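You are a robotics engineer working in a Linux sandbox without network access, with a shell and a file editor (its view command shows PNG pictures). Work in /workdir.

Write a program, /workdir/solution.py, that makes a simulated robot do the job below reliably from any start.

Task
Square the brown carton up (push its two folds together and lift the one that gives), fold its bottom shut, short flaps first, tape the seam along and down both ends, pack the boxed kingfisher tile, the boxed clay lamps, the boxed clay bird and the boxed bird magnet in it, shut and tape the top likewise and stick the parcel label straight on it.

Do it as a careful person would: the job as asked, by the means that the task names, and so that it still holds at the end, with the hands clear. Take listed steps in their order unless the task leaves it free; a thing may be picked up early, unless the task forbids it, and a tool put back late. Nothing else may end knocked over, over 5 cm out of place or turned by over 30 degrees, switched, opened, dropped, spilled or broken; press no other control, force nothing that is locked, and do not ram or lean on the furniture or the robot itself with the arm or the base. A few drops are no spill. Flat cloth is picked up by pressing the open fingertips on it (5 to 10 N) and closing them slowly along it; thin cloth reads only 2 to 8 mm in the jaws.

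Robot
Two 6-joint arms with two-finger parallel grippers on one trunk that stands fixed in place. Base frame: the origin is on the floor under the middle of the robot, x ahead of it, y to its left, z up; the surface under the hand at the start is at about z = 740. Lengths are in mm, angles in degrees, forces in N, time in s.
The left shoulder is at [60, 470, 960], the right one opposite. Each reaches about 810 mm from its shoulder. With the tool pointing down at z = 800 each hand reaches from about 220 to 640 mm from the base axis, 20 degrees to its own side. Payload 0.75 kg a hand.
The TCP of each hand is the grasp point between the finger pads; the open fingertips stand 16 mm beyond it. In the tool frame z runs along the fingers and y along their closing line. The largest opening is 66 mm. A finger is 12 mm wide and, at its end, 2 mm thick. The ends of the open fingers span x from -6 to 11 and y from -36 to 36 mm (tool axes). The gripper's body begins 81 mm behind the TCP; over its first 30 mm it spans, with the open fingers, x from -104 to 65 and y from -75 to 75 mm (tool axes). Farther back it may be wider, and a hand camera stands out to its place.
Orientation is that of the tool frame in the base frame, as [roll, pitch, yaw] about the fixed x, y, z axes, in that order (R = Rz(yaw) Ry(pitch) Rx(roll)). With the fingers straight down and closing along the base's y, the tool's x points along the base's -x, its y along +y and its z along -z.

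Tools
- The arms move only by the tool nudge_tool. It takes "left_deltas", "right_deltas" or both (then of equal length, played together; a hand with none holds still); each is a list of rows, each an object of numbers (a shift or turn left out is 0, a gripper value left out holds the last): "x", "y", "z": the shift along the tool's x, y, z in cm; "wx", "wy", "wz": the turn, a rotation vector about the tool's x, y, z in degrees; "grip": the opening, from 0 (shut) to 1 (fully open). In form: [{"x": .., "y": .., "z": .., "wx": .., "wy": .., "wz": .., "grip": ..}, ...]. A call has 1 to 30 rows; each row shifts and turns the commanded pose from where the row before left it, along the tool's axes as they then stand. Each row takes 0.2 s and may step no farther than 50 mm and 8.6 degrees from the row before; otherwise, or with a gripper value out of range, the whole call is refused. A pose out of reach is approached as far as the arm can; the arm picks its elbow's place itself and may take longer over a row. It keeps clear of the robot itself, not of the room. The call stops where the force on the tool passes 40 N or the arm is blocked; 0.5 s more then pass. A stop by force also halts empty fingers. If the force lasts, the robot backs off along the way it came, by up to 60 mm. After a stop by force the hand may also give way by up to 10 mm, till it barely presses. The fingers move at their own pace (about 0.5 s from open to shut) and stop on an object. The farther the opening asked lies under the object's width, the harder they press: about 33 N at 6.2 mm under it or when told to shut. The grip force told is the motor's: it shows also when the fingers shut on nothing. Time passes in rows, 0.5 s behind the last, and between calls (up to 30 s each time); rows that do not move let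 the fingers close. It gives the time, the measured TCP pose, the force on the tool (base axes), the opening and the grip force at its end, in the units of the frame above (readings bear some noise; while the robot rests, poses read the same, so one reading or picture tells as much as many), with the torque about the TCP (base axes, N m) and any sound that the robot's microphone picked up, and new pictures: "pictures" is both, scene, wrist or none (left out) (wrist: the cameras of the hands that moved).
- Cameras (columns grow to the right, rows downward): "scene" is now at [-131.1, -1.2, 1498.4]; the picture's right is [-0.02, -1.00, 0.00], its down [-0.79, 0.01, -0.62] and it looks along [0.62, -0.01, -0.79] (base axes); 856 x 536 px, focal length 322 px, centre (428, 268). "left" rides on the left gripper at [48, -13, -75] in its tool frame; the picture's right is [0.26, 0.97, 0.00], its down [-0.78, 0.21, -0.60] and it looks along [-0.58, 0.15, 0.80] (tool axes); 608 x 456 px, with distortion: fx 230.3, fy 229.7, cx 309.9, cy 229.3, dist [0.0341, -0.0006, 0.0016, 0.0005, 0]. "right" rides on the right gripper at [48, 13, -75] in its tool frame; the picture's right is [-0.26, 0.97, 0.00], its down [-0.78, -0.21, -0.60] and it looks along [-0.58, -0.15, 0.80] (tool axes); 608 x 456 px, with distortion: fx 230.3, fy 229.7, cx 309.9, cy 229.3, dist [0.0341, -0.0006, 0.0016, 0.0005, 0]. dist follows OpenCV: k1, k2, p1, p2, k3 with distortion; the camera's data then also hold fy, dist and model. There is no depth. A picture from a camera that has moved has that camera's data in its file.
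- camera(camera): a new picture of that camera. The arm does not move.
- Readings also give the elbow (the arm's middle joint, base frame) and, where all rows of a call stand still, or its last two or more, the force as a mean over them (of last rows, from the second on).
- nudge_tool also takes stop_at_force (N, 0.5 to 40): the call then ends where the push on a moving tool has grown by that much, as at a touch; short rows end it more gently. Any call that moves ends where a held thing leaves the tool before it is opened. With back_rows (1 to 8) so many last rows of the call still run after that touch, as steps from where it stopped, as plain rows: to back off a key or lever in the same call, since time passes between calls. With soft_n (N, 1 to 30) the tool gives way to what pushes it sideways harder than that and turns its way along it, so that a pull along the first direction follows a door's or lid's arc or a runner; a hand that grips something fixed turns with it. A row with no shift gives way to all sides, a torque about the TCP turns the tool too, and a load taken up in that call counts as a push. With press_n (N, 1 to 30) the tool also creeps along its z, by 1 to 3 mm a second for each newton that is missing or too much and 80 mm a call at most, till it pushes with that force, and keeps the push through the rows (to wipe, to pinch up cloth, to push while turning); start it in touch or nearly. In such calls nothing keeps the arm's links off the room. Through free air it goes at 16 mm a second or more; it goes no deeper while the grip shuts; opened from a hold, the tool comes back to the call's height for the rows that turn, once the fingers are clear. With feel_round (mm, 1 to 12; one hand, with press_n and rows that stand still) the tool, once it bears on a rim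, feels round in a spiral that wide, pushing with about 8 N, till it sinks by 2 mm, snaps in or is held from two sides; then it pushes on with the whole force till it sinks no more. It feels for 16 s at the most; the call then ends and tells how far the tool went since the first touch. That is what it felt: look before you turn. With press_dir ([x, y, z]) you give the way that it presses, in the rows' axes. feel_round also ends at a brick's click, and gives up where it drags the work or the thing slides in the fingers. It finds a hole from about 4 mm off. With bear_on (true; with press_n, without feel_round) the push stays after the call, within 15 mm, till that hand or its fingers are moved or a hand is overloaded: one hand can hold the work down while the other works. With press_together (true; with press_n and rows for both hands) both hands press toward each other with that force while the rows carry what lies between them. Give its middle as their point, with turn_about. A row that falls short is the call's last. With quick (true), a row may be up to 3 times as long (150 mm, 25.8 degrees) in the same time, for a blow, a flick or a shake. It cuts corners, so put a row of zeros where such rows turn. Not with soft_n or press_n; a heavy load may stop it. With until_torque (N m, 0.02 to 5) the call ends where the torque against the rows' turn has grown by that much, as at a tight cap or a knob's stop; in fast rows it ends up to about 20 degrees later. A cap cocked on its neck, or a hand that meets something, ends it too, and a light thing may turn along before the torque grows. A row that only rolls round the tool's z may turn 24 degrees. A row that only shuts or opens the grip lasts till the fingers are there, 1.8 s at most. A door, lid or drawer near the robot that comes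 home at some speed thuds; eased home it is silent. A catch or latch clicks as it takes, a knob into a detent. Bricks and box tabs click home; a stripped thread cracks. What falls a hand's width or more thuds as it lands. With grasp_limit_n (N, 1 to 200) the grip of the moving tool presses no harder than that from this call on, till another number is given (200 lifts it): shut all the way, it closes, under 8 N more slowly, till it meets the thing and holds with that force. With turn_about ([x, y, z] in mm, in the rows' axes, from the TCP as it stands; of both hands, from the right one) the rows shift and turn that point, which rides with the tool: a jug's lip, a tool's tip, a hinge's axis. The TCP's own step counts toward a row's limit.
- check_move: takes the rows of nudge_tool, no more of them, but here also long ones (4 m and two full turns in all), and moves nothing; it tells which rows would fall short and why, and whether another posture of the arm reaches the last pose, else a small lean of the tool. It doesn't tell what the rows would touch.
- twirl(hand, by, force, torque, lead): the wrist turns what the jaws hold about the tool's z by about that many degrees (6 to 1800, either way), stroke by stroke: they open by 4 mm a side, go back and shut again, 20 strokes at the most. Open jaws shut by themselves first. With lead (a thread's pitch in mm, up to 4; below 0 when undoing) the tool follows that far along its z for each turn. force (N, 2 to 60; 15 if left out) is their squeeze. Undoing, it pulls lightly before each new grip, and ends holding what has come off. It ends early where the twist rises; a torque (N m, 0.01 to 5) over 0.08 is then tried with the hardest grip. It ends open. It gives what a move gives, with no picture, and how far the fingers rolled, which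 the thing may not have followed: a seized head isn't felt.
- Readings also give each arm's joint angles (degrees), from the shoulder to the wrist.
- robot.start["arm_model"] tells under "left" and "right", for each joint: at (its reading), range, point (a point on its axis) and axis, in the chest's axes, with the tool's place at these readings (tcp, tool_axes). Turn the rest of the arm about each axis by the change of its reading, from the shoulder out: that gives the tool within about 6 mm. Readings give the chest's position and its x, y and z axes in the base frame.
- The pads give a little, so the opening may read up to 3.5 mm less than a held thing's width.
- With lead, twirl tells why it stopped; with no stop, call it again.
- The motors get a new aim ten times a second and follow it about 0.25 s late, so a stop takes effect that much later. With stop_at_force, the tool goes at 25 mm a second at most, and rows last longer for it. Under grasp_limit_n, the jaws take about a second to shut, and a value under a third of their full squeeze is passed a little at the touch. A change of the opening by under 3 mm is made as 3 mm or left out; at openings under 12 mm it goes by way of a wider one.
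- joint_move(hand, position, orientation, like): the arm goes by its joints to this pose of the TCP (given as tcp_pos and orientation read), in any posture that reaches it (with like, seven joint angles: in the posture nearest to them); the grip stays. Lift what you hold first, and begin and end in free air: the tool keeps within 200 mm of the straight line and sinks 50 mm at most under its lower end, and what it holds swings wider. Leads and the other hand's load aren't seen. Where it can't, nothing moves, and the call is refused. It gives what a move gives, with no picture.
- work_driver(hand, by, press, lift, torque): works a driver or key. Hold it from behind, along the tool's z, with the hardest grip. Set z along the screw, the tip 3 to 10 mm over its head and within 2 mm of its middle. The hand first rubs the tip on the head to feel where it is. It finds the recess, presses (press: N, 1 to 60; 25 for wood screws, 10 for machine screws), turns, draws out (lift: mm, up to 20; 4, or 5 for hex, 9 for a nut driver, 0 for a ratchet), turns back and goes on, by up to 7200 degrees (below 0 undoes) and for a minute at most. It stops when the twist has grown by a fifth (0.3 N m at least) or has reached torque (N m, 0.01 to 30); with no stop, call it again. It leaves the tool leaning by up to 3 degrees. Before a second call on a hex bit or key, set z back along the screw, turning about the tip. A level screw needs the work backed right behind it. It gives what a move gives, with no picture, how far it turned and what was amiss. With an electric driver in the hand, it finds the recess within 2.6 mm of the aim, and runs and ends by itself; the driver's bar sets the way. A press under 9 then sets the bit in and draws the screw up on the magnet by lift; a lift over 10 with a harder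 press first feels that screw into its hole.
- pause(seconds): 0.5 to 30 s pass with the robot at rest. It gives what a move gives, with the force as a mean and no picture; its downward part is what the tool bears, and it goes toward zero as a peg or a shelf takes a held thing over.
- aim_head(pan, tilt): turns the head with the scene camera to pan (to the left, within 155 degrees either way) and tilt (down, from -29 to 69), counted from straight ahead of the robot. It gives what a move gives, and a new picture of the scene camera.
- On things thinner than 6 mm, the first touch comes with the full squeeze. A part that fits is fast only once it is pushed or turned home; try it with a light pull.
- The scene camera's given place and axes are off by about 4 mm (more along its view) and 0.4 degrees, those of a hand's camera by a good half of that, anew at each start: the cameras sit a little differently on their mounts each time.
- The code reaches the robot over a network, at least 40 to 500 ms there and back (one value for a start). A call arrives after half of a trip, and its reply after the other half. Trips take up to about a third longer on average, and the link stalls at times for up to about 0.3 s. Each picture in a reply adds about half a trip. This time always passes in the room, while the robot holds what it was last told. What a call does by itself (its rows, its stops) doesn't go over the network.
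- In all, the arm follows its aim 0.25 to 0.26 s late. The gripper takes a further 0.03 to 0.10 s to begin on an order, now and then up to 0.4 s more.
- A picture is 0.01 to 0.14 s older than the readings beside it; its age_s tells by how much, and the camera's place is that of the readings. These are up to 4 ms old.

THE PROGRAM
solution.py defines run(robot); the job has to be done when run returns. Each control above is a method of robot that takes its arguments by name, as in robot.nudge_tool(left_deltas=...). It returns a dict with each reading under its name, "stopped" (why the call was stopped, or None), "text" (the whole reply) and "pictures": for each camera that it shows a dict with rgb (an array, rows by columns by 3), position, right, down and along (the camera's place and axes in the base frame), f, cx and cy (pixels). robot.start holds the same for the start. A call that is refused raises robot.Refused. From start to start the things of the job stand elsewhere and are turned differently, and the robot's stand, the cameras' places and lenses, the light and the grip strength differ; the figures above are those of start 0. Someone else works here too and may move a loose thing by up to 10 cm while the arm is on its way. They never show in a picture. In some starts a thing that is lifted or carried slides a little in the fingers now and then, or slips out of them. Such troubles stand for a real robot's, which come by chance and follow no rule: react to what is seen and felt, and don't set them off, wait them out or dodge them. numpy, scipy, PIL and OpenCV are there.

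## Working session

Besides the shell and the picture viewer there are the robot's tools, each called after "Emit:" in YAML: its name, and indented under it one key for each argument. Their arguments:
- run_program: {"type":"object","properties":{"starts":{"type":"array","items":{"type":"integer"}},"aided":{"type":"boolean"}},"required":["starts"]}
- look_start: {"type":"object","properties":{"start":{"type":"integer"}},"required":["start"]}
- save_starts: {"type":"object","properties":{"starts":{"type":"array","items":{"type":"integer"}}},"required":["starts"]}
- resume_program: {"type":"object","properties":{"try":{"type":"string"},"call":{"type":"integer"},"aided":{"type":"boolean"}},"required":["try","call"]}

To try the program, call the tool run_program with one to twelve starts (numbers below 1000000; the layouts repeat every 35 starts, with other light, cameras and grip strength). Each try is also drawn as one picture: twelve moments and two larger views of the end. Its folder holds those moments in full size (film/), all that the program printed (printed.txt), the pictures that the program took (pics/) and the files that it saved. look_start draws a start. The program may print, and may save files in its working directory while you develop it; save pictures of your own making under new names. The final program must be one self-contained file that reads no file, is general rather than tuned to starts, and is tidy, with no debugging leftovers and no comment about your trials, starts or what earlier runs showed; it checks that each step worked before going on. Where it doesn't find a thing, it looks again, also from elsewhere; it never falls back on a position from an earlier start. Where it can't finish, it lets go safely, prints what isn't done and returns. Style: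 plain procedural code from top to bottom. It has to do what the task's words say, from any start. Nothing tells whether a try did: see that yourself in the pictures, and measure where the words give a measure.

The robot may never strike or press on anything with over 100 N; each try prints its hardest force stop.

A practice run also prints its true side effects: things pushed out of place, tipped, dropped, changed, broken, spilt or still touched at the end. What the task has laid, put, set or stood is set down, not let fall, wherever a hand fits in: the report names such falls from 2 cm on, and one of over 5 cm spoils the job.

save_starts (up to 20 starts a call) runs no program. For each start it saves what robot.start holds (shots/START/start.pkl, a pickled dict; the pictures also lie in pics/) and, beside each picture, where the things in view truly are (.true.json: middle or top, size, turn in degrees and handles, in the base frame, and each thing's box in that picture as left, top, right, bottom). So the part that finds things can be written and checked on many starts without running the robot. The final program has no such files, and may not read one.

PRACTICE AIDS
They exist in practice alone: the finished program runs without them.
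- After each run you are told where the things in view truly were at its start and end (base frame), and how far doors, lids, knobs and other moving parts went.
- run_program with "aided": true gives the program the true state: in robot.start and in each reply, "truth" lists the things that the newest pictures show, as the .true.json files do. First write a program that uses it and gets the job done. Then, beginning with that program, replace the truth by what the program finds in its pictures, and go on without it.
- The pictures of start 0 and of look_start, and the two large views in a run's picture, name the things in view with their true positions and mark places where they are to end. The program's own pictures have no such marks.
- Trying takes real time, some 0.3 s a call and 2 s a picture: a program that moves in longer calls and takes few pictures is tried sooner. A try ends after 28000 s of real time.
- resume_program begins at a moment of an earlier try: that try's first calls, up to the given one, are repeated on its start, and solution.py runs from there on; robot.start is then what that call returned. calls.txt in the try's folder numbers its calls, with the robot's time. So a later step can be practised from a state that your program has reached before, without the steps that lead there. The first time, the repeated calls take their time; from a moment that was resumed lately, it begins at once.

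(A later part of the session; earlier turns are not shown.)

```bash
cd /workdir && cat src/a_core.py
```

```text
"""Square up a flat carton, tape its bottom, pack four boxed goods, tape its top and label it.

Lengths are in mm, angles in degrees, forces in N. A pose is (position, rotation matrix).
"""
import itertools
from types import SimpleNamespace

import cv2
import numpy as np
import scipy.sparse as sparse
from scipy.optimize import least_squares
from scipy.sparse.csgraph import connected_components
from scipy.spatial.transform import Rotation

X, Y, Z = np.eye(3)
HANDS = ("left", "right")
TABLE = 740.0
TIP = np.array([0, 0, 16.0])  # between the fingertips, tool axes
NOW = SimpleNamespace()       # the robot, its newest readings and what is known of the scene
ARM = {}                      # per hand: calibration, aim and command


class Failed(Exception):
    """A step did not work."""


class OutOfReach(Failed):
    """An arm cannot follow a route."""


# ---------------------------------------------------------------- geometry

def unit(v):
    v = np.asarray(v, float)
    return v / np.linalg.norm(v)


def cross(a, b):
    return np.array([a[1] * b[2] - a[2] * b[1], a[2] * b[0] - a[0] * b[2], a[0] * b[1] - a[1] * b[0]])


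def sin(a):
    return np.sin(np.radians(a))


def cos(a):
    return np.cos(np.radians(a))


def wrap(a, period=360):
    return (a + period / 2) % period - period / 2


def azimuth(v):
    return np.degrees(np.arctan2(v[1], v[0]))


def rot_y(a):
    c, s = cos(a), sin(a)
    return np.array([[c, 0, s], [0, 1, 0], [-s, 0, c]])


def rot_z(a):
    c, s = cos(a), sin(a)
    return np.array([[c, -s, 0], [s, c, 0], [0, 0, 1]])


def turn(vector):
    return Rotation.from_rotvec(vector, degrees=True).as_matrix()


def turn_of(matrix):
    return Rotation.from_matrix(matrix).as_rotvec(degrees=True)


def tool(along, x=None, y=None):
    """The tool's rotation with its fingers along a direction and its x or y near another."""
    z = unit(along)
    y = cross(z, x) if y is None else np.asarray(y, float)
    y = unit(y - z * (y @ z))
    return np.column_stack([cross(y, z), y, z])


def leaning(toward, tilt, roll=0):
    """The tool's rotation with its fingers down and its body leaning by `tilt` toward a level direction."""
    return tool(-toward * sin(tilt) - Z * cos(tilt), x=toward * cos(tilt) - Z * sin(tilt)) @ rot_z(roll)


def at(point, rotation, own=TIP):
    """The pose that brings the tool's point `own` to `point`."""
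    return np.asarray(point, float) - rotation @ own, rotation


# ---------------------------------------------------------------- the arms

SHOULDER = {"left": np.array([60.0, 470, 960]), "right": np.array([60.0, -470, 960])}
MIRROR = {"left": -1, "right": 1}
UPPER_ARM, ELBOW_SET, FOREARM, WRIST_TO_TCP = 305.85, 11.23, 300.0, 199.7
JOINT_LOW = np.array([-175, -104, 18, -175, -105, -175.0])
JOINT_HIGH = np.array([175, 70, 178, 175, 126, 175.0])
FRICTION = np.array([0.12, 0.5, 0.1, 0.13, 0.12, 0.15])  # lag of each joint, degrees
FRICTION_PER_LOAD = 0.075                                # further lag per N m
SAG = np.array([0, 0.17, 0.09, 0.5, 0.25, 0])            # degrees per N m of the arm's weight
GIVE = np.array([0.35, 0.235, 0.155, 0.85, 0.45, 1.5])   # degrees per N m of outer load
PLATFORM = (175.0, 833.0)                                # its front edge and its top
BODY = np.array([[-5, y, -95, 30] for y in (-55, 0, 55)]  # balls that cover the hand: x, y, z, radius
                + [[-88, 0, -122, 32], [52, 0, -87, 24], [0, 0, -150, 40], [0, 0, -200, 45]], float)


def links(hand, q):
    """TCP pose, elbow, wrist centre and joint axes for joint angles q."""
    s = MIRROR[hand]
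    base = rot_z(s * q[0])
    elbow = SHOULDER[hand] + base @ rot_y(q[1] + ELBOW_SET)[:, 2] * UPPER_ARM
    fore = base @ rot_y(q[1] + q[2])
    wrist = elbow + fore[:, 2] * FOREARM
    rolled = fore @ rot_z(s * q[3])
    rotation = rolled @ rot_y(q[4]) @ rot_z(s * q[5])
    axes = np.array([s * Z, base[:, 1], base[:, 1], s * fore[:, 2], rolled[:, 1], s * rotation[:, 2]])
    return wrist + rotation[:, 2] * WRIST_TO_TCP, rotation, elbow, wrist, axes


def forward(hand, q):
    return links(hand, q)[:2]


def inverse(hand, pose):
    """Both wrist postures that reach the pose; none if it is too far."""
    s = MIRROR[hand]
    w = pose[0] - pose[1][:, 2] * WRIST_TO_TCP - SHOULDER[hand]
    c = (w @ w - UPPER_ARM ** 2 - FOREARM ** 2) / (2 * UPPER_ARM * FOREARM)
    if abs(c) > 1:
        return []
    bend = np.degrees(np.arccos(c))
    lean = np.degrees(np.arctan2(np.hypot(w[0], w[1]), w[2]) - np.arctan2(FOREARM * sin(bend), UPPER_ARM + FOREARM * c))
    m = (rot_z(azimuth(w)) @ rot_y(lean + bend)).T @ pose[1]
    q4, q5, q6 = azimuth(m[:, 2]), np.degrees(np.arccos(np.clip(m[2, 2], -1, 1))), azimuth([-m[2, 0], m[2, 1]])
    arm = [s * azimuth(w), lean - ELBOW_SET, bend + ELBOW_SET]
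    return [np.array(arm + [s * q4, q5, s * q6]), np.array(arm + [s * wrap(q4 + 180), -q5, s * wrap(q6 + 180)])]


def nearest(hand, pose, near):
    options = [near + wrap(q - near) for q in inverse(hand, pose)]
    return min(options, key=lambda q: np.abs(q - near).sum(), default=None)


def margin(q):
    return -99 if q is None else np.minimum(q - JOINT_LOW, JOINT_HIGH - q).min()


def headroom(hand, q):
    """How far the gripper's body, its cameras and the wrist stay clear of the robot's platform."""
    p, rotation = forward(hand, q)
    points = p + BODY[:, :3] @ rotation.T
    ahead, above = points[:, 0] - PLATFORM[0], points[:, 2] - PLATFORM[1]
    return (np.hypot(np.maximum(ahead, 0), np.maximum(above, 0)) + np.minimum(np.maximum(ahead, above), 0) - BODY[:, 3]).min()


def torques(hand, q, push):
    """What the arm's own weight asks of each joint, and what its load and a push do, in N m."""
    arm = ARM[hand]
    p, rotation, elbow, wrist, axes = links(hand, q)
    pivots = np.array([SHOULDER[hand], SHOULDER[hand], elbow, wrist, wrist, wrist])

    def torque(point, force):
        return (np.cross(point - pivots, force) * axes).sum(1) / 1000

    weight = (torque((SHOULDER[hand] + elbow) / 2, -7.85 * Z) * (np.arange(6) < 2)
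              + torque((elbow + wrist) / 2, -7.85 * Z) * (np.arange(6) < 3)
              + torque(wrist + 90 * rotation[:, 2], -8.8 * Z))
    return weight, torque(p + rotation @ arm.load_at, -arm.load * Z) + torque(p + rotation @ arm.push_at, -push)


def command_for(hand, q, way, push):
    """The pose to ask for so that the soft joints come to q while the tool exerts `push`."""
    arm, (weight, outer) = ARM[hand], torques(hand, q, push)
    lag = way * (FRICTION + FRICTION_PER_LOAD * np.abs(weight + outer))
    return q - arm.offset + lag - SAG * weight - GIVE * outer + arm.trim


def call(name, **arguments):
    try:
        reply = getattr(NOW.robot, name)(**arguments)
    except NOW.robot.Refused as refusal:
        raise Failed("the robot refused a move: " + str(refusal)) from None
    NOW.read = {key: value for key, value in NOW.read.items() if "mean" not in key}
    NOW.read.update({key: value for key, value in reply.items() if key != "pictures"})
    if reply["stopped"]:
        for hand in HANDS:
            rebase(hand)
    return reply


def joints_read(hand):
    return np.delete(np.array(NOW.read[hand + "_joint angles"], float), 2)


def pose_read(hand):
    rotation = Rotation.from_euler("xyz", NOW.read[hand + "_orientation"], degrees=True).as_matrix()
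    return np.array(NOW.read[hand + "_tcp_pos"], float), rotation


def joints(hand):
    """The true joint angles, refined by the finer pose reading."""
    rough = joints_read(hand)
    fine = nearest(hand, pose_read(hand), rough)
    if fine is None or np.abs(fine - rough).max() > 0.5:
        fine = rough
    return fine + ARM[hand].offset


def where(hand, own=None):
    """The true pose of the tool, or the true place of one of its points."""
    p, rotation = forward(hand, joints(hand))
    return (p, rotation) if own is None else p + rotation @ own


def aim(hand):
    return forward(hand, ARM[hand].q)


def shifted(hand, by):
    p, rotation = aim(hand)
    return p + by, rotation


def force(hand):
    return np.array(NOW.read.get(hand + "_mean force") or NOW.read[hand + "_contact_force"], float)


def opening(hand):
    return NOW.read[hand + "_grip_width"]


def rebase(hand):
    """Take the place where the hand is as its aim and command, as the robot does for both hands after a stop."""
    arm = ARM[hand]
    arm.q, arm.command = joints(hand), pose_read(hand)
    arm.way, arm.trim, arm.push, arm.adrift = np.zeros(6), np.zeros(6), np.zeros(3), True


def play(paths, grip=None, push=None, rest=2, **options):
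    """Run the hands along equally long lists of joint angles. True unless the robot stopped them."""
    commands = {}
    for hand, path in paths.items():
        arm = ARM[hand]
        before, after = arm.push, np.asarray((push or {}).get(hand, arm.push), float)
        commands[hand] = [arm.command]
        for k, q in enumerate(path):
            step = q - arm.q
            arm.way = np.clip(arm.way + step / 0.1, -1, 1)
            arm.trim = arm.trim * np.exp(-np.abs(step) / 12)
            arm.q, arm.push = q, before + (after - before) * (k + 1) / len(path)
            commands[hand].append(forward(hand, command_for(hand, q, arm.way, arm.push)))
        arm.command = commands[hand][-1]
    rows = {hand: [] for hand in paths}
    for k in range(len(commands[hand]) - 1):
        steps = {h: (c[k][1].T @ (c[k + 1][0] - c[k][0]), turn_of(c[k][1].T @ c[k + 1][1])) for h, c in commands.items()}
        parts = 1 + int(max(max(np.linalg.norm(s) / 49, np.linalg.norm(w) / 8.5) for s, w in steps.values()))
        for h, (s, w) in steps.items():
            for i in range(parts):
                values = np.r_[turn(w * i / parts).T @ s / parts / 10, w / parts]
                rows[h].append(dict(zip(("x", "y", "z", "wx", "wy", "wz"), map(float, values))))
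    for hand in rows:
        rows[hand] += [{} for _ in range(rest)]
        if grip and hand in grip:
            rows[hand][0]["grip"] = float(np.clip(grip[hand] / 66, 0, 1))
    for first in range(0, len(rows[hand]), 30):
        reply = call("nudge_tool", **{h + "_deltas": r[first:first + 30] for h, r in rows.items()}, **options)
        NOW.stop = reply["stopped"] or ("short" if "out of reach" in reply["text"] else None)
        if NOW.stop:
            for h in paths:
                rebase(h)
            return False
    return True


def trace(routes, speed, spin, starts=None):
    """Joint paths that lead the hands together on straight lines through their poses; None if out of reach."""
    routes = {h: r if isinstance(r, list) else [r] for h, r in routes.items()}
    paths = {h: [starts[h] if starts else ARM[h].q] for h in routes}
    for k in range(max(map(len, routes.values()))):
        legs = {}
        for h, route in routes.items():
            (p, rotation), goal = forward(h, paths[h][-1]), route[min(k, len(route) - 1)]
            legs[h] = p, rotation, goal[0] - p, turn_of(rotation.T @ goal[1])
        count = max(1, int(np.ceil(5 * max(max(np.linalg.norm(s) / speed, np.linalg.norm(w) / spin) for _, _, s, w in legs.values()) - 0.05)))
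        for h, (p, rotation, s, w) in legs.items():
            for share in np.arange(1, count + 1) / count:
                q = nearest(h, (p + s * share, rotation @ turn(w * share)), paths[h][-1])
                if margin(q) < min(0, margin(paths[h][0])):
                    return None
                paths[h].append(q)
    return {h: path[1:] for h, path in paths.items()}


def by_hand(left, right):
    return {hand: value for hand, value in zip(HANDS, (left, right)) if value is not None}


def go(left=None, right=None, speed=150, spin=35, **options):
    """Move along straight lines through a pose or a list of poses for each hand."""
    paths = trace(by_hand(left, right), speed, spin)
    if paths is None:
        raise OutOfReach("a pose is out of reach")
    if not play(paths, **options):
        raise Failed("a move was stopped: " + NOW.stop)


def both(routes, first, last=None, **options):
    """Move both hands to one pose of their routes, or along a stretch of them."""
    go(*[routes[hand][first] if last is None else routes[hand][first:last] for hand in HANDS], **options)


def posture(hand, pose):
    """The joint angles for a pose, with the forearm rolled least; None if out of reach."""
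    return min((q for q in inverse(hand, pose) if margin(q) > 2), key=lambda q: abs(q[3]), default=None)


def hand_clearance(pose, width, points):
    """How clear a gripper, with its fingers, cameras and wrist, stays of points."""
    parts = [([-5, 0, -95.5], [30, 75, 14.5]), ([-85, 0, -122], [25, 22, 23]), ([52, 0, -87], [13, 28, 13])]
    parts += [([0, 0, -175], [45 * cos(a), 45 * sin(a), 65]) for a in (20, 45, 70)]
    for near, far in ((0, 8), (8, 18), (18, 30), (30, 44), (44, 61), (61, 97)):
        back = (near + far) / 2
        thick = min(2 + 0.38 * back, 25)
        parts += [([0, side * (width + thick) / 2, 16 - back], [min(6 + 0.29 * back, 27), thick / 2, (far - near) / 2]) for side in (-1, 1)]
    middles, halves = np.array(parts).transpose(1, 0, 2)
    local = (points - pose[0]) @ pose[1]
    local = local[np.linalg.norm(local + Z * 100, axis=1) < 180]
    return outside(local[:, None], (middles, np.eye(3), halves)).min(initial=40)


def room(hand, poses, clear_of=np.zeros((0, 3))):
    """What is left to joint limits, a straight wrist, the platform and given points on the way through poses; and the first joint angles."""
    found = [(-99, None)]
    for first in inverse(hand, poses[0]):
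        path = trace({hand: list(poses)}, 200, 60, {hand: first})
        if path and min(abs(q[4]) for q in path[hand]) < 14:
            path = trace({hand: list(poses)}, 40, 15, {hand: first})
        if path:
            spare = min(min(margin(q), abs(q[4]), headroom(hand, q), hand_clearance(forward(hand, q), 0, clear_of) + 4) for q in path[hand] + [first])
            found.append((spare - abs(first[3]) / 1000, first))
    return max(found, key=lambda item: item[0])


def roomiest(hand, options, route, enough=22, **more):
    """The first option whose route has room enough, else the best one: its route, first joint angles and the option."""
    best = (3, None, None)
    for option in options:
        spare, first = room(hand, route(option), **more)
        if spare > best[0]:
            best = spare, first, option
        if spare >= enough:
            break
    if best[1] is None:
        raise OutOfReach("a pose is out of reach")
    return route(best[2]), best[1], best[2]


def glide(goals, **options):
    """Move evenly by the joints to the angles given per hand."""
    count = 1
    for hand, q in goals.items():
        poses = [forward(hand, ARM[hand].q + (q - ARM[hand].q) * share) for share in np.linspace(0, 1, 9)]
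        for a, b in zip(poses, poses[1:]):
            count = max(count, 8 * np.linalg.norm(a[0] - b[0]) / 44, np.linalg.norm(turn_of(a[1].T @ b[1])))
        count = max(count, np.abs(q - ARM[hand].q).max() / 11)
    shares = np.linspace(0, 1, int(np.ceil(count)) + 1)[1:]
    done = play({h: [ARM[h].q + (q - ARM[h].q) * share for share in shares] for h, q in goals.items()}, **options)
    if not done and NOW.stop != "short":
        raise Failed("a move was stopped: " + NOW.stop)
    for hand, q in goals.items():
        if not done or np.abs(joints(hand) - q).max() > 12:
            anchor(hand, q)


def swing(left=None, right=None, **options):
    """Move by the joints through free air. Rows cannot pass a straight wrist, so a short joint move does."""
    goals = by_hand(left, right)
    for hand in goals:
        if ARM[hand].adrift:
            anchor(hand, ARM[hand].q)
    straight = {h: ARM[h].q + (q - ARM[h].q) * ARM[h].q[4] / (ARM[h].q[4] - q[4]) for h, q in goals.items() if ARM[h].q[4] * q[4] < 0}
    if straight:
        bend = {hand: np.eye(6)[4] * 13 * np.sign(goals[hand][4]) for hand in straight}
        glide({h: straight[h] - bend[h] if h in straight else (ARM[h].q + q) / 2 for h, q in goals.items()}, **options)
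        for hand in straight:
            anchor(hand, straight[hand] + bend[hand])
    glide(goals, **options)


def balls(hand, q, width):
    """Middles and radii of balls that cover fingers, gripper and forearm."""
    p, rotation, elbow, wrist, _ = links(hand, q)
    fingers = [[0, side * (width / 2 + out), z, radius] for side in (-1, 1) for out, z, radius in ((0, 10, 8), (4, -10, 15), (8, -35, 22), (10, -62, 27))]
    own = np.vstack([fingers, BODY])
    forearm = wrist + np.outer(np.linspace(0.2, 1, 5), elbow - wrist)
    return np.vstack([p + own[:, :3] @ rotation.T, forearm]), np.r_[own[:, 3], [45] * 5]


def outside(points, block):
    """How far points lie outside a block given as (middle, axes, half sizes); below zero within it."""
    over = np.abs((points - block[0]) @ block[1]) - block[2]
    return np.linalg.norm(np.maximum(over, 0), axis=-1) + np.minimum(over.max(-1), 0)


def clearances(postures, blocks):
    """For joint angles of both arms: how clear each is of each block, and how clear they are of each other."""
    (a, a_size), (b, b_size) = [balls(hand, postures[hand], opening(hand)) for hand in HANDS]
    apart = (np.linalg.norm(a[:, None] - b, axis=2) - a_size[:, None] - b_size).min()
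    return np.array([apart - 15] + [(outside(p, block) - size).min() for p, size in ((a, a_size), (b, b_size)) for block in blocks])


def rise(*hands):
    """Stop pushing and draw hands up and back along their fingers, or raise the arms where that is out of reach."""
    for hand in hands:
        ARM[hand].push, by = np.zeros(3), 160 if ARM[hand].holds == "gun" else 80
        try:
            go(**{hand: shifted(hand, (Z - aim(hand)[1][:, 2] / 2) * by)}, speed=80)
        except Failed:
            play({hand: list(np.linspace(ARM[hand].q, np.maximum(ARM[hand].q - np.eye(6)[1] * by / 7, JOINT_LOW), 7))})


def travel(left=None, right=None, **options):
    """Move to joint angles by a way that keeps clear of the things on the table, raising the arms as need be."""
    goals, blocks = by_hand(left, right), obstacles()
    start = {hand: ARM[hand].q for hand in HANDS}
    end = {**start, **goals}
    needed = np.minimum(20, np.minimum(clearances(start, blocks), clearances(end, blocks)) - 2)

    def aside(postures, up, out):
        return {h: np.maximum(q - [out, up, 0, 0, 0, 0], JOINT_LOW + 5) if h in goals else q for h, q in postures.items()}

    best = (-np.inf, None)
    detours = [(0, 0), (12, 0), (0, 14), (12, 14), (25, 0), (25, 25), (40, 15)]
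    for first, last in sorted(((a, b) for a in detours for b in detours), key=lambda pair: np.sum(pair)):
        stops = [start] + [aside(start, *first)] * any(first) + [aside(end, *last)] * any(last) + [end]
        spare = min((clearances({h: a[h] + (b[h] - a[h]) * share for h in HANDS}, blocks) - needed).min()
                    for a, b in zip(stops, stops[1:])
                    for share in np.linspace(0, 1, 3 + int(max(np.abs(a[h] - b[h]).max() for h in HANDS) / 7)))
        if spare > best[0] + 1:
            best = spare, stops
        if spare >= 0:
            break
    for stop in best[1][1:]:
        swing(*[stop[h] if h in goals else None for h in HANDS], rest=2 if stop is end else 0, **options)


def miss(hand, own=TIP):
    """How far a point of the tool lies from its aim."""
    p, rotation = aim(hand)
    return where(hand, own) - p - rotation @ own


def settle(*hands, within=1.0, own=TIP, along=1):
    """In free air, trim the commands till the tools are at their aims, or are so along an axis."""
    for _ in range(3):
        off = [h for h in hands if np.linalg.norm(miss(h, own) * along) > within and np.linalg.norm(force(h)) < 13]
        if not off:
            break
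        for hand in off:
            arm = ARM[hand]
            rest = np.clip(arm.q - joints(hand), -1.5, 1.5)
            matters = np.abs(rest) > 0.06
            arm.way = np.where(matters, np.sign(rest), arm.way)
            arm.trim = arm.trim + rest * matters * 0.9
        play({h: [ARM[h].q] for h in off}, rest=1)


def jaws(limit=200, **widths):
    """Open or shut the grippers to so many mm, pressing no harder than the limit."""
    rows = {h + "_deltas": [{"grip": float(np.clip(w / 66, 0, 1))}, {}] for h, w in widths.items()}
    call("nudge_tool", grasp_limit_n=limit, **rows)


def anchor(hand, q):
    """Send the arm to joint angles by an absolute command, so that the command is known exactly."""
    arm = ARM[hand]
    arm.way = np.where(np.abs(q - arm.q) > 0.3, np.sign(q - arm.q), arm.way)
    arm.q, arm.trim, arm.push, arm.adrift = q, np.zeros(6), np.zeros(3), False
    asked = command_for(hand, q, arm.way, arm.push)
    arm.command = forward(hand, asked)
    angles = Rotation.from_matrix(arm.command[1]).as_euler("xyz", degrees=True)
    call("joint_move", hand=hand, position=arm.command[0].tolist(), orientation=angles.tolist(), like=np.insert(asked, 2, 0).tolist())


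def wake(robot):
    NOW.robot, NOW.read = robot, {key: value for key, value in robot.start.items() if key != "pictures"}
    for hand in HANDS:
        ARM[hand] = SimpleNamespace(offset=np.zeros(6), holds=None, load=0.0, load_at=np.zeros(3), push_at=TIP)
        rebase(hand)
```

```bash
cd /workdir && cat src/d2_find.py
```

```text
# ---------------------------------------------------------------- the things' shapes

def good_shape(good):
    """A coloured box whose top shows a picture on white and a name on the box's colour."""
    faces, (length, width, height) = list((good_faces(good) - good.middle) @ rot_z(good.az)), good.size / 2
    if good.way:
        return shape(faces, good.colour, 4)
    tops = [oblong(-length, -0.08 * length, -width, width, height), oblong(-0.08 * length, length, -width, width, height)]
    return shape(tops + faces[1:], ["white"] + [good.colour] * 5, 4)


def gun_shape():
    """The ends of the roll, of its hub and of the roller, and the handle."""
    ends = [disc(x, y, side * z, radius) for side in (1, -1) for x, y, z, radius in ((39, 7.5, 24, 55), (39, 7.5, 25, 37), (143.5, -52.5, 25, 14))]
    low, high = oblong(-151, -22, -26, -8, -15), oblong(-151, -22, -26, -8, 15)
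    handle = [low, high] + [[low[k - 1], low[k], high[k], high[k - 1]] for k in range(4)]
    return shape(ends + handle, ["orange", "blue", ""] * 2 + ["blue"] * 6, 5)


def label_shape():
    return shape([oblong(-57, 57, -38, 38, 0)], "white", 4)


def feeder_shape():
    """The label and the top of its feeder."""
    return shape([oblong(-57, 57, -38, 38, 0), oblong(-25, 86, -59, 59, -0.6)], ["white", "grey"], 4)


def carton_shape(box):
    if box.shear < 10:
        return shape([oblong(-102, 42, -126.5, 126.5, 7), oblong(48, 252, -126.5, 126.5, 10.5), oblong(-105, 255, -50, 50, 11)], "card", 9)
    return shape((carton_faces(box) - box.middle) @ rot_z(box.az), "card", 9)


# ---------------------------------------------------------------- finding the things

def worth(match):
    """One figure for how well a shape matched: about 0.6 where it lies, 0.3 elsewhere."""
    return match[1] @ [1, 0.25]


def pose_of(thing):
    return thing.middle, rot_z(thing.az)


def note(thing, pose):
    """Give a thing its new place. Tells how far it has moved."""
    turned, shift = wrap(azimuth(pose[1][:, 0]) - thing.az), np.linalg.norm(pose[0] - thing.middle)
    thing.middle, thing.az = pose[0], thing.az + turned
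    return max(shift, 1.5 * abs(turned))


def seek(views, model, thing, swing, reach=130):
    """Match a shape near a thing's last place, or farther off if it fits clearly better there."""
    near = fit(views, model, pose_of(thing), 20, 15)
    far = fit(views, model, pose_of(thing), reach, swing) if worth(near) < 0.62 else near
    return far if worth(far) > worth(near) + 0.07 else near


def lookout(hand, point, number=0):
    """Joint angles at which a hand, from a place on its own side, looks at a point."""
    place = np.array([(330, 300, 1090), (480, 330, 1060), (300, 170, 1150)][number]) * [1, -MIRROR[hand], 1] + Y * np.clip(point[1], -100, 200)
    postures = [posture(hand, (place, tool(point - place, x=rot_z(az) @ X) @ rot_y(12))) for az in range(0, 360, 30)]
    return max(postures, key=lambda q: -99 if q is None else min(margin(q), q[4], 30) - np.abs(q - ARM[hand].q).sum() / 50)


def look_from_aside(hands, point, number=0):
    """Take hands out of the scene camera's way, open them and look at a point with all their cameras."""
    travel(**{hand: lookout(hand, point, number) for hand in hands}, grip={hand: 66 for hand in hands})
    return look("scene", *hands)


def refind(thing, model, swing, hands, movable, least=0.42):
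    """Look for a thing again, from elsewhere too if it doesn't show and hands may move. Tells how far it has moved."""
    NOW.views = look("scene", *hands)
    match = seek(NOW.views, model, thing, swing)
    for number in range(3 * bool(movable)):
        if worth(match) < least:
            NOW.views = look_from_aside(movable, thing.middle, number)
            match = seek(NOW.views, model, thing, swing, 130 + 80 * number)
    report(thing, match)  # DEV
    if worth(match) < least and movable:
        raise Failed("a thing was not found")
    return note(thing, match[0]) if worth(match) >= least else 0


def discover(views, thing, model, swing):
    """Find a thing within a wide part of the table by the scene view, then closely by the views nearest to it."""
    pose, _ = fit(views[-1:], model, pose_of(thing), 240, swing)
    near = [view for view in views[:-1] if np.all(np.abs(project(view, pose[0]) - view.middle) < view.middle - 40)]
    match = fit(sorted(near, key=lambda view: np.linalg.norm(view.eye - pose[0]))[:6] + views[-1:], model, pose, 8, 6)
    report(thing, match)  # DEV
    if worth(match) > 0.4:
        note(thing, match[0])
    else:
        refind(thing, model, swing, (), HANDS)


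def find_all(views):
    """The carton lies ahead, the goods to its left, the gun and the label to its right."""
    views = [digest(view) for view in views]
    NOW.origin, NOW.box = np.array([450, 100]), carton_state([450, 100], -90, "sleeve", 2)
    discover(views, NOW.box, carton_shape(NOW.box), 30)
    x, y = NOW.origin = NOW.box.middle[:2]
    NOW.edge_height, NOW.gun_place, NOW.packed = None, None, {}
    NOW.gun = SimpleNamespace(middle=np.array([x, y - 350, BOARD + 29]), az=0)
    NOW.label = SimpleNamespace(middle=np.array([x, y - 480, BOARD + 75]), az=0)
    NOW.goods = {name: good_state(name, np.array([x, y + 290, BOARD]), 0) for name in GOODS}
    discover(views, NOW.gun, gun_shape(), 45)
    discover(views, NOW.label, feeder_shape(), 45)
    NOW.board = NOW.label.middle + rot_z(NOW.label.az) @ Y * BOARD_BESIDE_LABEL, rot_z(NOW.label.az)
    for good in NOW.goods.values():
        discover(views, good, good_shape(good), 180)


def find_gun():
    return refind(NOW.gun, gun_shape(), 60, ["right"], ["right"])


def find_fallen_gun(near):
    """Find the gun that has slipped, on its board or on the table."""
    NOW.views = look_from_aside(HANDS, np.r_[near[:2], TABLE])
    match = max((fit(NOW.views, gun_shape(), (np.r_[near[:2], level + 29], np.eye(3)), 200, 180) for level in (TABLE, BOARD)), key=worth)
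    report(NOW.gun, match)  # DEV
    if worth(match) < 0.42:
        raise Failed("the gun was not found")
    note(NOW.gun, match[0])


def find_label():
    return refind(NOW.label, feeder_shape(), 60, ["right"], ["right"])


def find_good(name):
    return refind(NOW.goods[name], good_shape(NOW.goods[name]), 180, ["left"], ["left"])


def in_carton(point):
    return NOW.box.stance == "upright" and np.all(np.abs((point - NOW.box.middle) @ rot_z(NOW.box.az))[:2] < (LONG, WIDE))


def find_fallen(name, near):
    """Find a good that has slipped or tipped: where it lies, on which of its faces, and on the table or a board."""
    for number in range(3):
        NOW.views, options = look_from_aside(HANDS, np.r_[near[:2], TABLE], number), []
        for way, level in itertools.product(range(4), (TABLE + 3, BOARD)):
            good = good_state(name, np.r_[near[:2], level], 0, way)
            options.append((fit(NOW.views, good_shape(good), pose_of(good), 110 + 70 * number, 90 if way else 180), good))
        others = [other for key, other in {**NOW.packed, **NOW.goods}.items() if key != name] + [NOW.label]
        free = [(match, good) for match, good in options if all(np.linalg.norm((match[0][0] - other.middle)[:2]) > 30 for other in others)]
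        match, good = max(free or options, key=lambda option: worth(option[0]))
        report(good, match)  # DEV
        if worth(match) > 0.42 and match[1][0] > 0.25:
            note(good, match[0])
            NOW.goods[name] = good
            return
    raise Failed("the " + name + " was not found")


def find_flat():
    return refind(NOW.box, carton_shape(NOW.box), 30, HANDS, HANDS)


def match_shear(box, shears, reach):
    """Find the carton's place together with the angle at which its walls stand, first among given angles."""
    pose = pose_of(box)
    for fine in (False, True):
        matches = []
        for box.shear in shears:
            matches.append(fit(NOW.views, carton_shape(box), pose, reach, reach / 2.5))
        best = np.argmax([worth(match) for match in matches])
        box.shear, pose = shears[best], matches[best][0]
        shears, reach = box.shear + (shears[1] - shears[0]) * np.linspace(-0.5, 0.5, 5), 8
    report(box, matches[best])  # DEV
    note(box, pose)
    return worth(matches[best])


def find_sleeve():
    """Find the lying, squared carton. Tells how far the flap to be pinched has moved."""
    before, NOW.views = flap_grip(), look("scene", *HANDS)
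    if match_shear(NOW.box, np.arange(50, 115, 12), 35) < 0.4:
        raise Failed("the squared carton was not found")
    return np.linalg.norm(flap_grip() - before)


def find_stood():
    """Find the carton just stood up, whose walls may not be square yet."""
    NOW.views = look_from_aside(HANDS, lid()[0])
    note(NOW.box, seek(NOW.views, carton_shape(NOW.box), NOW.box, 45, 160)[0])
    if match_shear(NOW.box, np.arange(78, 99, 5), 12) < 0.42:
        raise Failed("the carton does not stand")


def match_flap(views, box, k):
    """Set a flap to the angle at which its edges show best."""
    angles, found, before = np.arange(-105, 88 if k > 1 else 135, 1.5), [], box.flaps[k]
    for box.flaps[k] in angles:
        faces, total = carton_faces(box), 0
        points, along = outline(faces[4 + k], 7)
        for view in views:
            seen = in_sight(view.eye, points, faces) & (outside(points, (faces[4 + k, :2].mean(0), rot_z(box.az), 110 * np.eye(3)[int(k < 2)])) > 25)
            if seen.any():
                blur = 1.5 * view.focal[0] / np.linalg.norm(faces[4 + k, 2] - view.eye)
                total += edge_support(view, points[seen], along[seen], np.zeros((1, 3)), blur).sum()
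        found.append(total)
    box.flaps[k] = angles[np.argmax(np.array(found) - np.minimum(np.abs(angles - before) / 8, 7))]


def find_carton(movable=HANDS):
    return refind(NOW.box, carton_shape(NOW.box), 45, HANDS, movable)


def watch_taping():
    """Follow the gun in the hand, and the carton if it has clearly moved: the hands and the gun hide much of it."""
    find_held_gun(0.1)
    match = seek(NOW.views, carton_shape(NOW.box), NOW.box, 45)
    report(NOW.box, match)  # DEV
    before = pose_of(NOW.box)
    if worth(match) > 0.42 and note(NOW.box, match[0]) < 9:
        note(NOW.box, before)


def find_flaps(*numbers):
    """Find the carton, and the angles of the flaps that were just bent."""
    box = NOW.box
    find_carton()
    for k in numbers:
        match_flap(NOW.views, box, k)
    note(box, fit(NOW.views, carton_shape(box), pose_of(box), 6, 4)[0])
    report(box)  # DEV


def find_carton_anew(hands):
    """Find the carton after a mishap, which may have left it in the stance before or after the one it was meant to have."""
    box, stances, options = NOW.box, list(STANCES), []
    NOW.views, number = look_from_aside(hands, box.middle + Z * 60), stances.index(box.stance)
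    if box.stance == "sleeve":
        options = [carton_state(box.middle, box.az, "sleeve", shear) for shear in (2, 60, 75, 90)] + [carton_state(work_place(), -90, "bottom up")]
    elif box.stance != "bottom up" and not NOW.packed:
        options = [carton_state(box.middle, box.az, stance) for stance in stances[number - 1:number + 2] if stance != box.stance]
    matches = [fit(NOW.views, carton_shape(option), pose_of(option), 130, 45) for option in [box] + options]
    best = np.argmax([worth(match) for match in matches] + 0.04 * np.eye(len(matches))[0])
    NOW.box = box = ([box] + options)[best]
    report(box, matches[best])  # DEV
    note(box, matches[best][0])
    if not STANCES[box.stance][0] and not box.taped:
        if box.stance == "bottom up" and max(box.flaps) < 25:
            match_shear(box, np.arange(78, 99, 5), 12)
        for k in (2, 3, 0, 1):
            if k > 1 or max(box.flaps[2:]) < 25:
                match_flap(NOW.views, box, k)
        report(box)  # DEV


def in_hand(hand, model, axes, middle, reach, swing):
    """Match a held thing, which may have slid and turned between the pads: its axes and middle in the tool's frame."""
    p, rotation = where(hand)
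    plane = rotation[:, [2, 0, 1]]
    match = fit(NOW.views, model, (p + rotation @ middle, rotation @ axes), reach, swing, plane)
    match = fit(NOW.views, model, match[0], 4, 3, match[0][1])
    match = fit(NOW.views, model, match[0], 4, 3, plane)
    return rotation.T @ match[0][1], rotation.T @ (match[0][0] - p), worth(match)


def find_held_gun(trust=0):
    """Match the gun near where it lay in the hand, or farther off if it fits better there by more than that place is trusted."""
    NOW.views = look("scene", *HANDS)
    near, far = [in_hand("right", gun_shape(), NOW.held.axes, NOW.held.middle, *search) for search in ((6, 6), (30, 50))]
    axes, middle, found = far if far[2] > near[2] + trust else near
    if opening("right") < 15:
        raise Failed("the gun has left the hand")
    if found > 0.35:
        grip_gun(axes, middle)
    report_gun(found)  # DEV


def holds_good(name):
    return abs(opening("left") - NOW.goods[name].size[1] + 1.5) < 5


def find_held_good(name):
    """Note the grip on a good as the newest views show it. Tells how far it has slid."""
    good = NOW.goods[name]
    if not holds_good(name):
        raise Failed("the " + name + " has left the hand")
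    axes, middle, found = in_hand("left", good_shape(good), good.grip[1].T, TIP - good.grip[1].T @ good.grip[0], 20, 30)
    before, seen = good.grip, (axes.T @ (TIP - middle), axes.T)
    report_good(name, before, seen, found)  # DEV
    good.grip = seen if found > 0.35 else before
    return np.linalg.norm(good.grip[0] - before[0])


def find_packed(name):
    """See that a good lies where it was set down, else find where it has got to."""
    good, NOW.views = NOW.goods[name], look("scene", "left")
    match = fit(NOW.views[1:], good_shape(good), pose_of(good), 25, 25)
    report(good, match)  # DEV
    if worth(match) > 0.42:
        note(good, match[0])
    else:
        find_fallen(name, lid()[0])


def taped_share():
    """The shares of the left end, the seam and the right end that show tape: it is more orange than the card beside it."""
    (top, e, m), edge, faces = lid(), LONG + 1.75, carton_faces(NOW.box)
    along = np.r_[np.linspace(-34, -10, 5) - edge, np.linspace(-96, 96, 17), np.linspace(10, 34, 5) + edge]
    middles = top + np.outer(np.clip(along, -edge, edge), e) - np.outer(np.maximum(np.abs(along) - edge, 0), Z)
    normals = np.where(np.abs(along)[:, None] > edge, np.outer(np.sign(along), e), Z)
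    points, taped = middles[:, None] + np.outer([-55, -45, -12, -6, 6, 12, 45, 55], m), np.zeros(len(along), bool)
    for view in NOW.views:
        pixels, sight = project(view, points), view.eye - middles
        light = np.log(cv2.GaussianBlur(view.rgb, (0, 0), 0.8).astype(np.float32) + 10)
        view.layers["tint", 0] = light[..., 0] - light[..., 2]
        tint = sample(view, "tint", pixels)
        shown = (sample(view, "free", pixels).min(1) > 0.9) & ((sight * normals).sum(1) > 0.15 * np.linalg.norm(sight, axis=1))
        taped |= shown & in_sight(view.eye, middles, faces) & (tint[:, 2:6].min(1) - np.median(tint[:, [0, 1, 6, 7]], axis=1) > 0.3)
    return np.array([taped[:5].mean(), taped[5:-5].mean(), taped[-5:].mean()])


def taped_parts():
    """Look, from elsewhere too, whether the left end, the whole seam and the right end are taped."""
    shares = np.zeros(3)
    for number in range(2):
        if not all(shares > (0.79, 0.95, 0.79)):
            NOW.views = look_from_aside(HANDS, lid()[0] - Z * 20, number)
            note(NOW.box, fit(NOW.views, carton_shape(NOW.box), pose_of(NOW.box), 8, 5)[0])
            shares = np.maximum(shares, taped_share())
            log("tape", shares * 100);dump("tape", NOW.views)  # DEV
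    return shares > (0.79, 0.95, 0.79)


def find_held_label():
    """How far the label in the right hand is turned to the side and set off to the side, seen from above."""
    NOW.views, (p, rotation), matches = look("scene", "left"), where("right"), []
    across = unit(cross(rotation[:, 2], Z))
    for droop in (4, 13, 22, 31):
        along = turn(across * -droop) @ rotation[:, 2]
        axes = np.column_stack([along, -across, cross(along, -across)])
        matches.append(fit(NOW.views, label_shape(), (p + rotation @ TIP + along * 38, axes), 16, 14, axes))
    (middle, axes), _ = match = max(matches, key=worth)
    report_label(match, across, middle - p)  # DEV
    if worth(match) < 0.3:
        ARM["right"].holds = None
        raise Failed("the label is not in the hand")
    return np.degrees(np.arcsin(axes[:, 0] @ across)), (middle - p) @ across


def label_is_straight():
    """Look for the label on the carton's top."""
    top, e, m = lid()
    NOW.views = look_from_aside(HANDS, top)
    note(NOW.box, fit(NOW.views, carton_shape(NOW.box), pose_of(NOW.box), 20, 10)[0])
    match = fit(NOW.views, label_shape(), (lid()[0] - m * 32, rot_z(NOW.box.az)), 35, 25)
    log("label on top w %.2f" % worth(match), (match[0][0] - lid()[0]) @ rot_z(NOW.box.az), wrap(azimuth(match[0][1][:, 0]) - NOW.box.az));dump("end", NOW.views)  # DEV
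    return worth(match) > 0.4 and abs(wrap(azimuth(match[0][1][:, 0]) - NOW.box.az)) < 6
```

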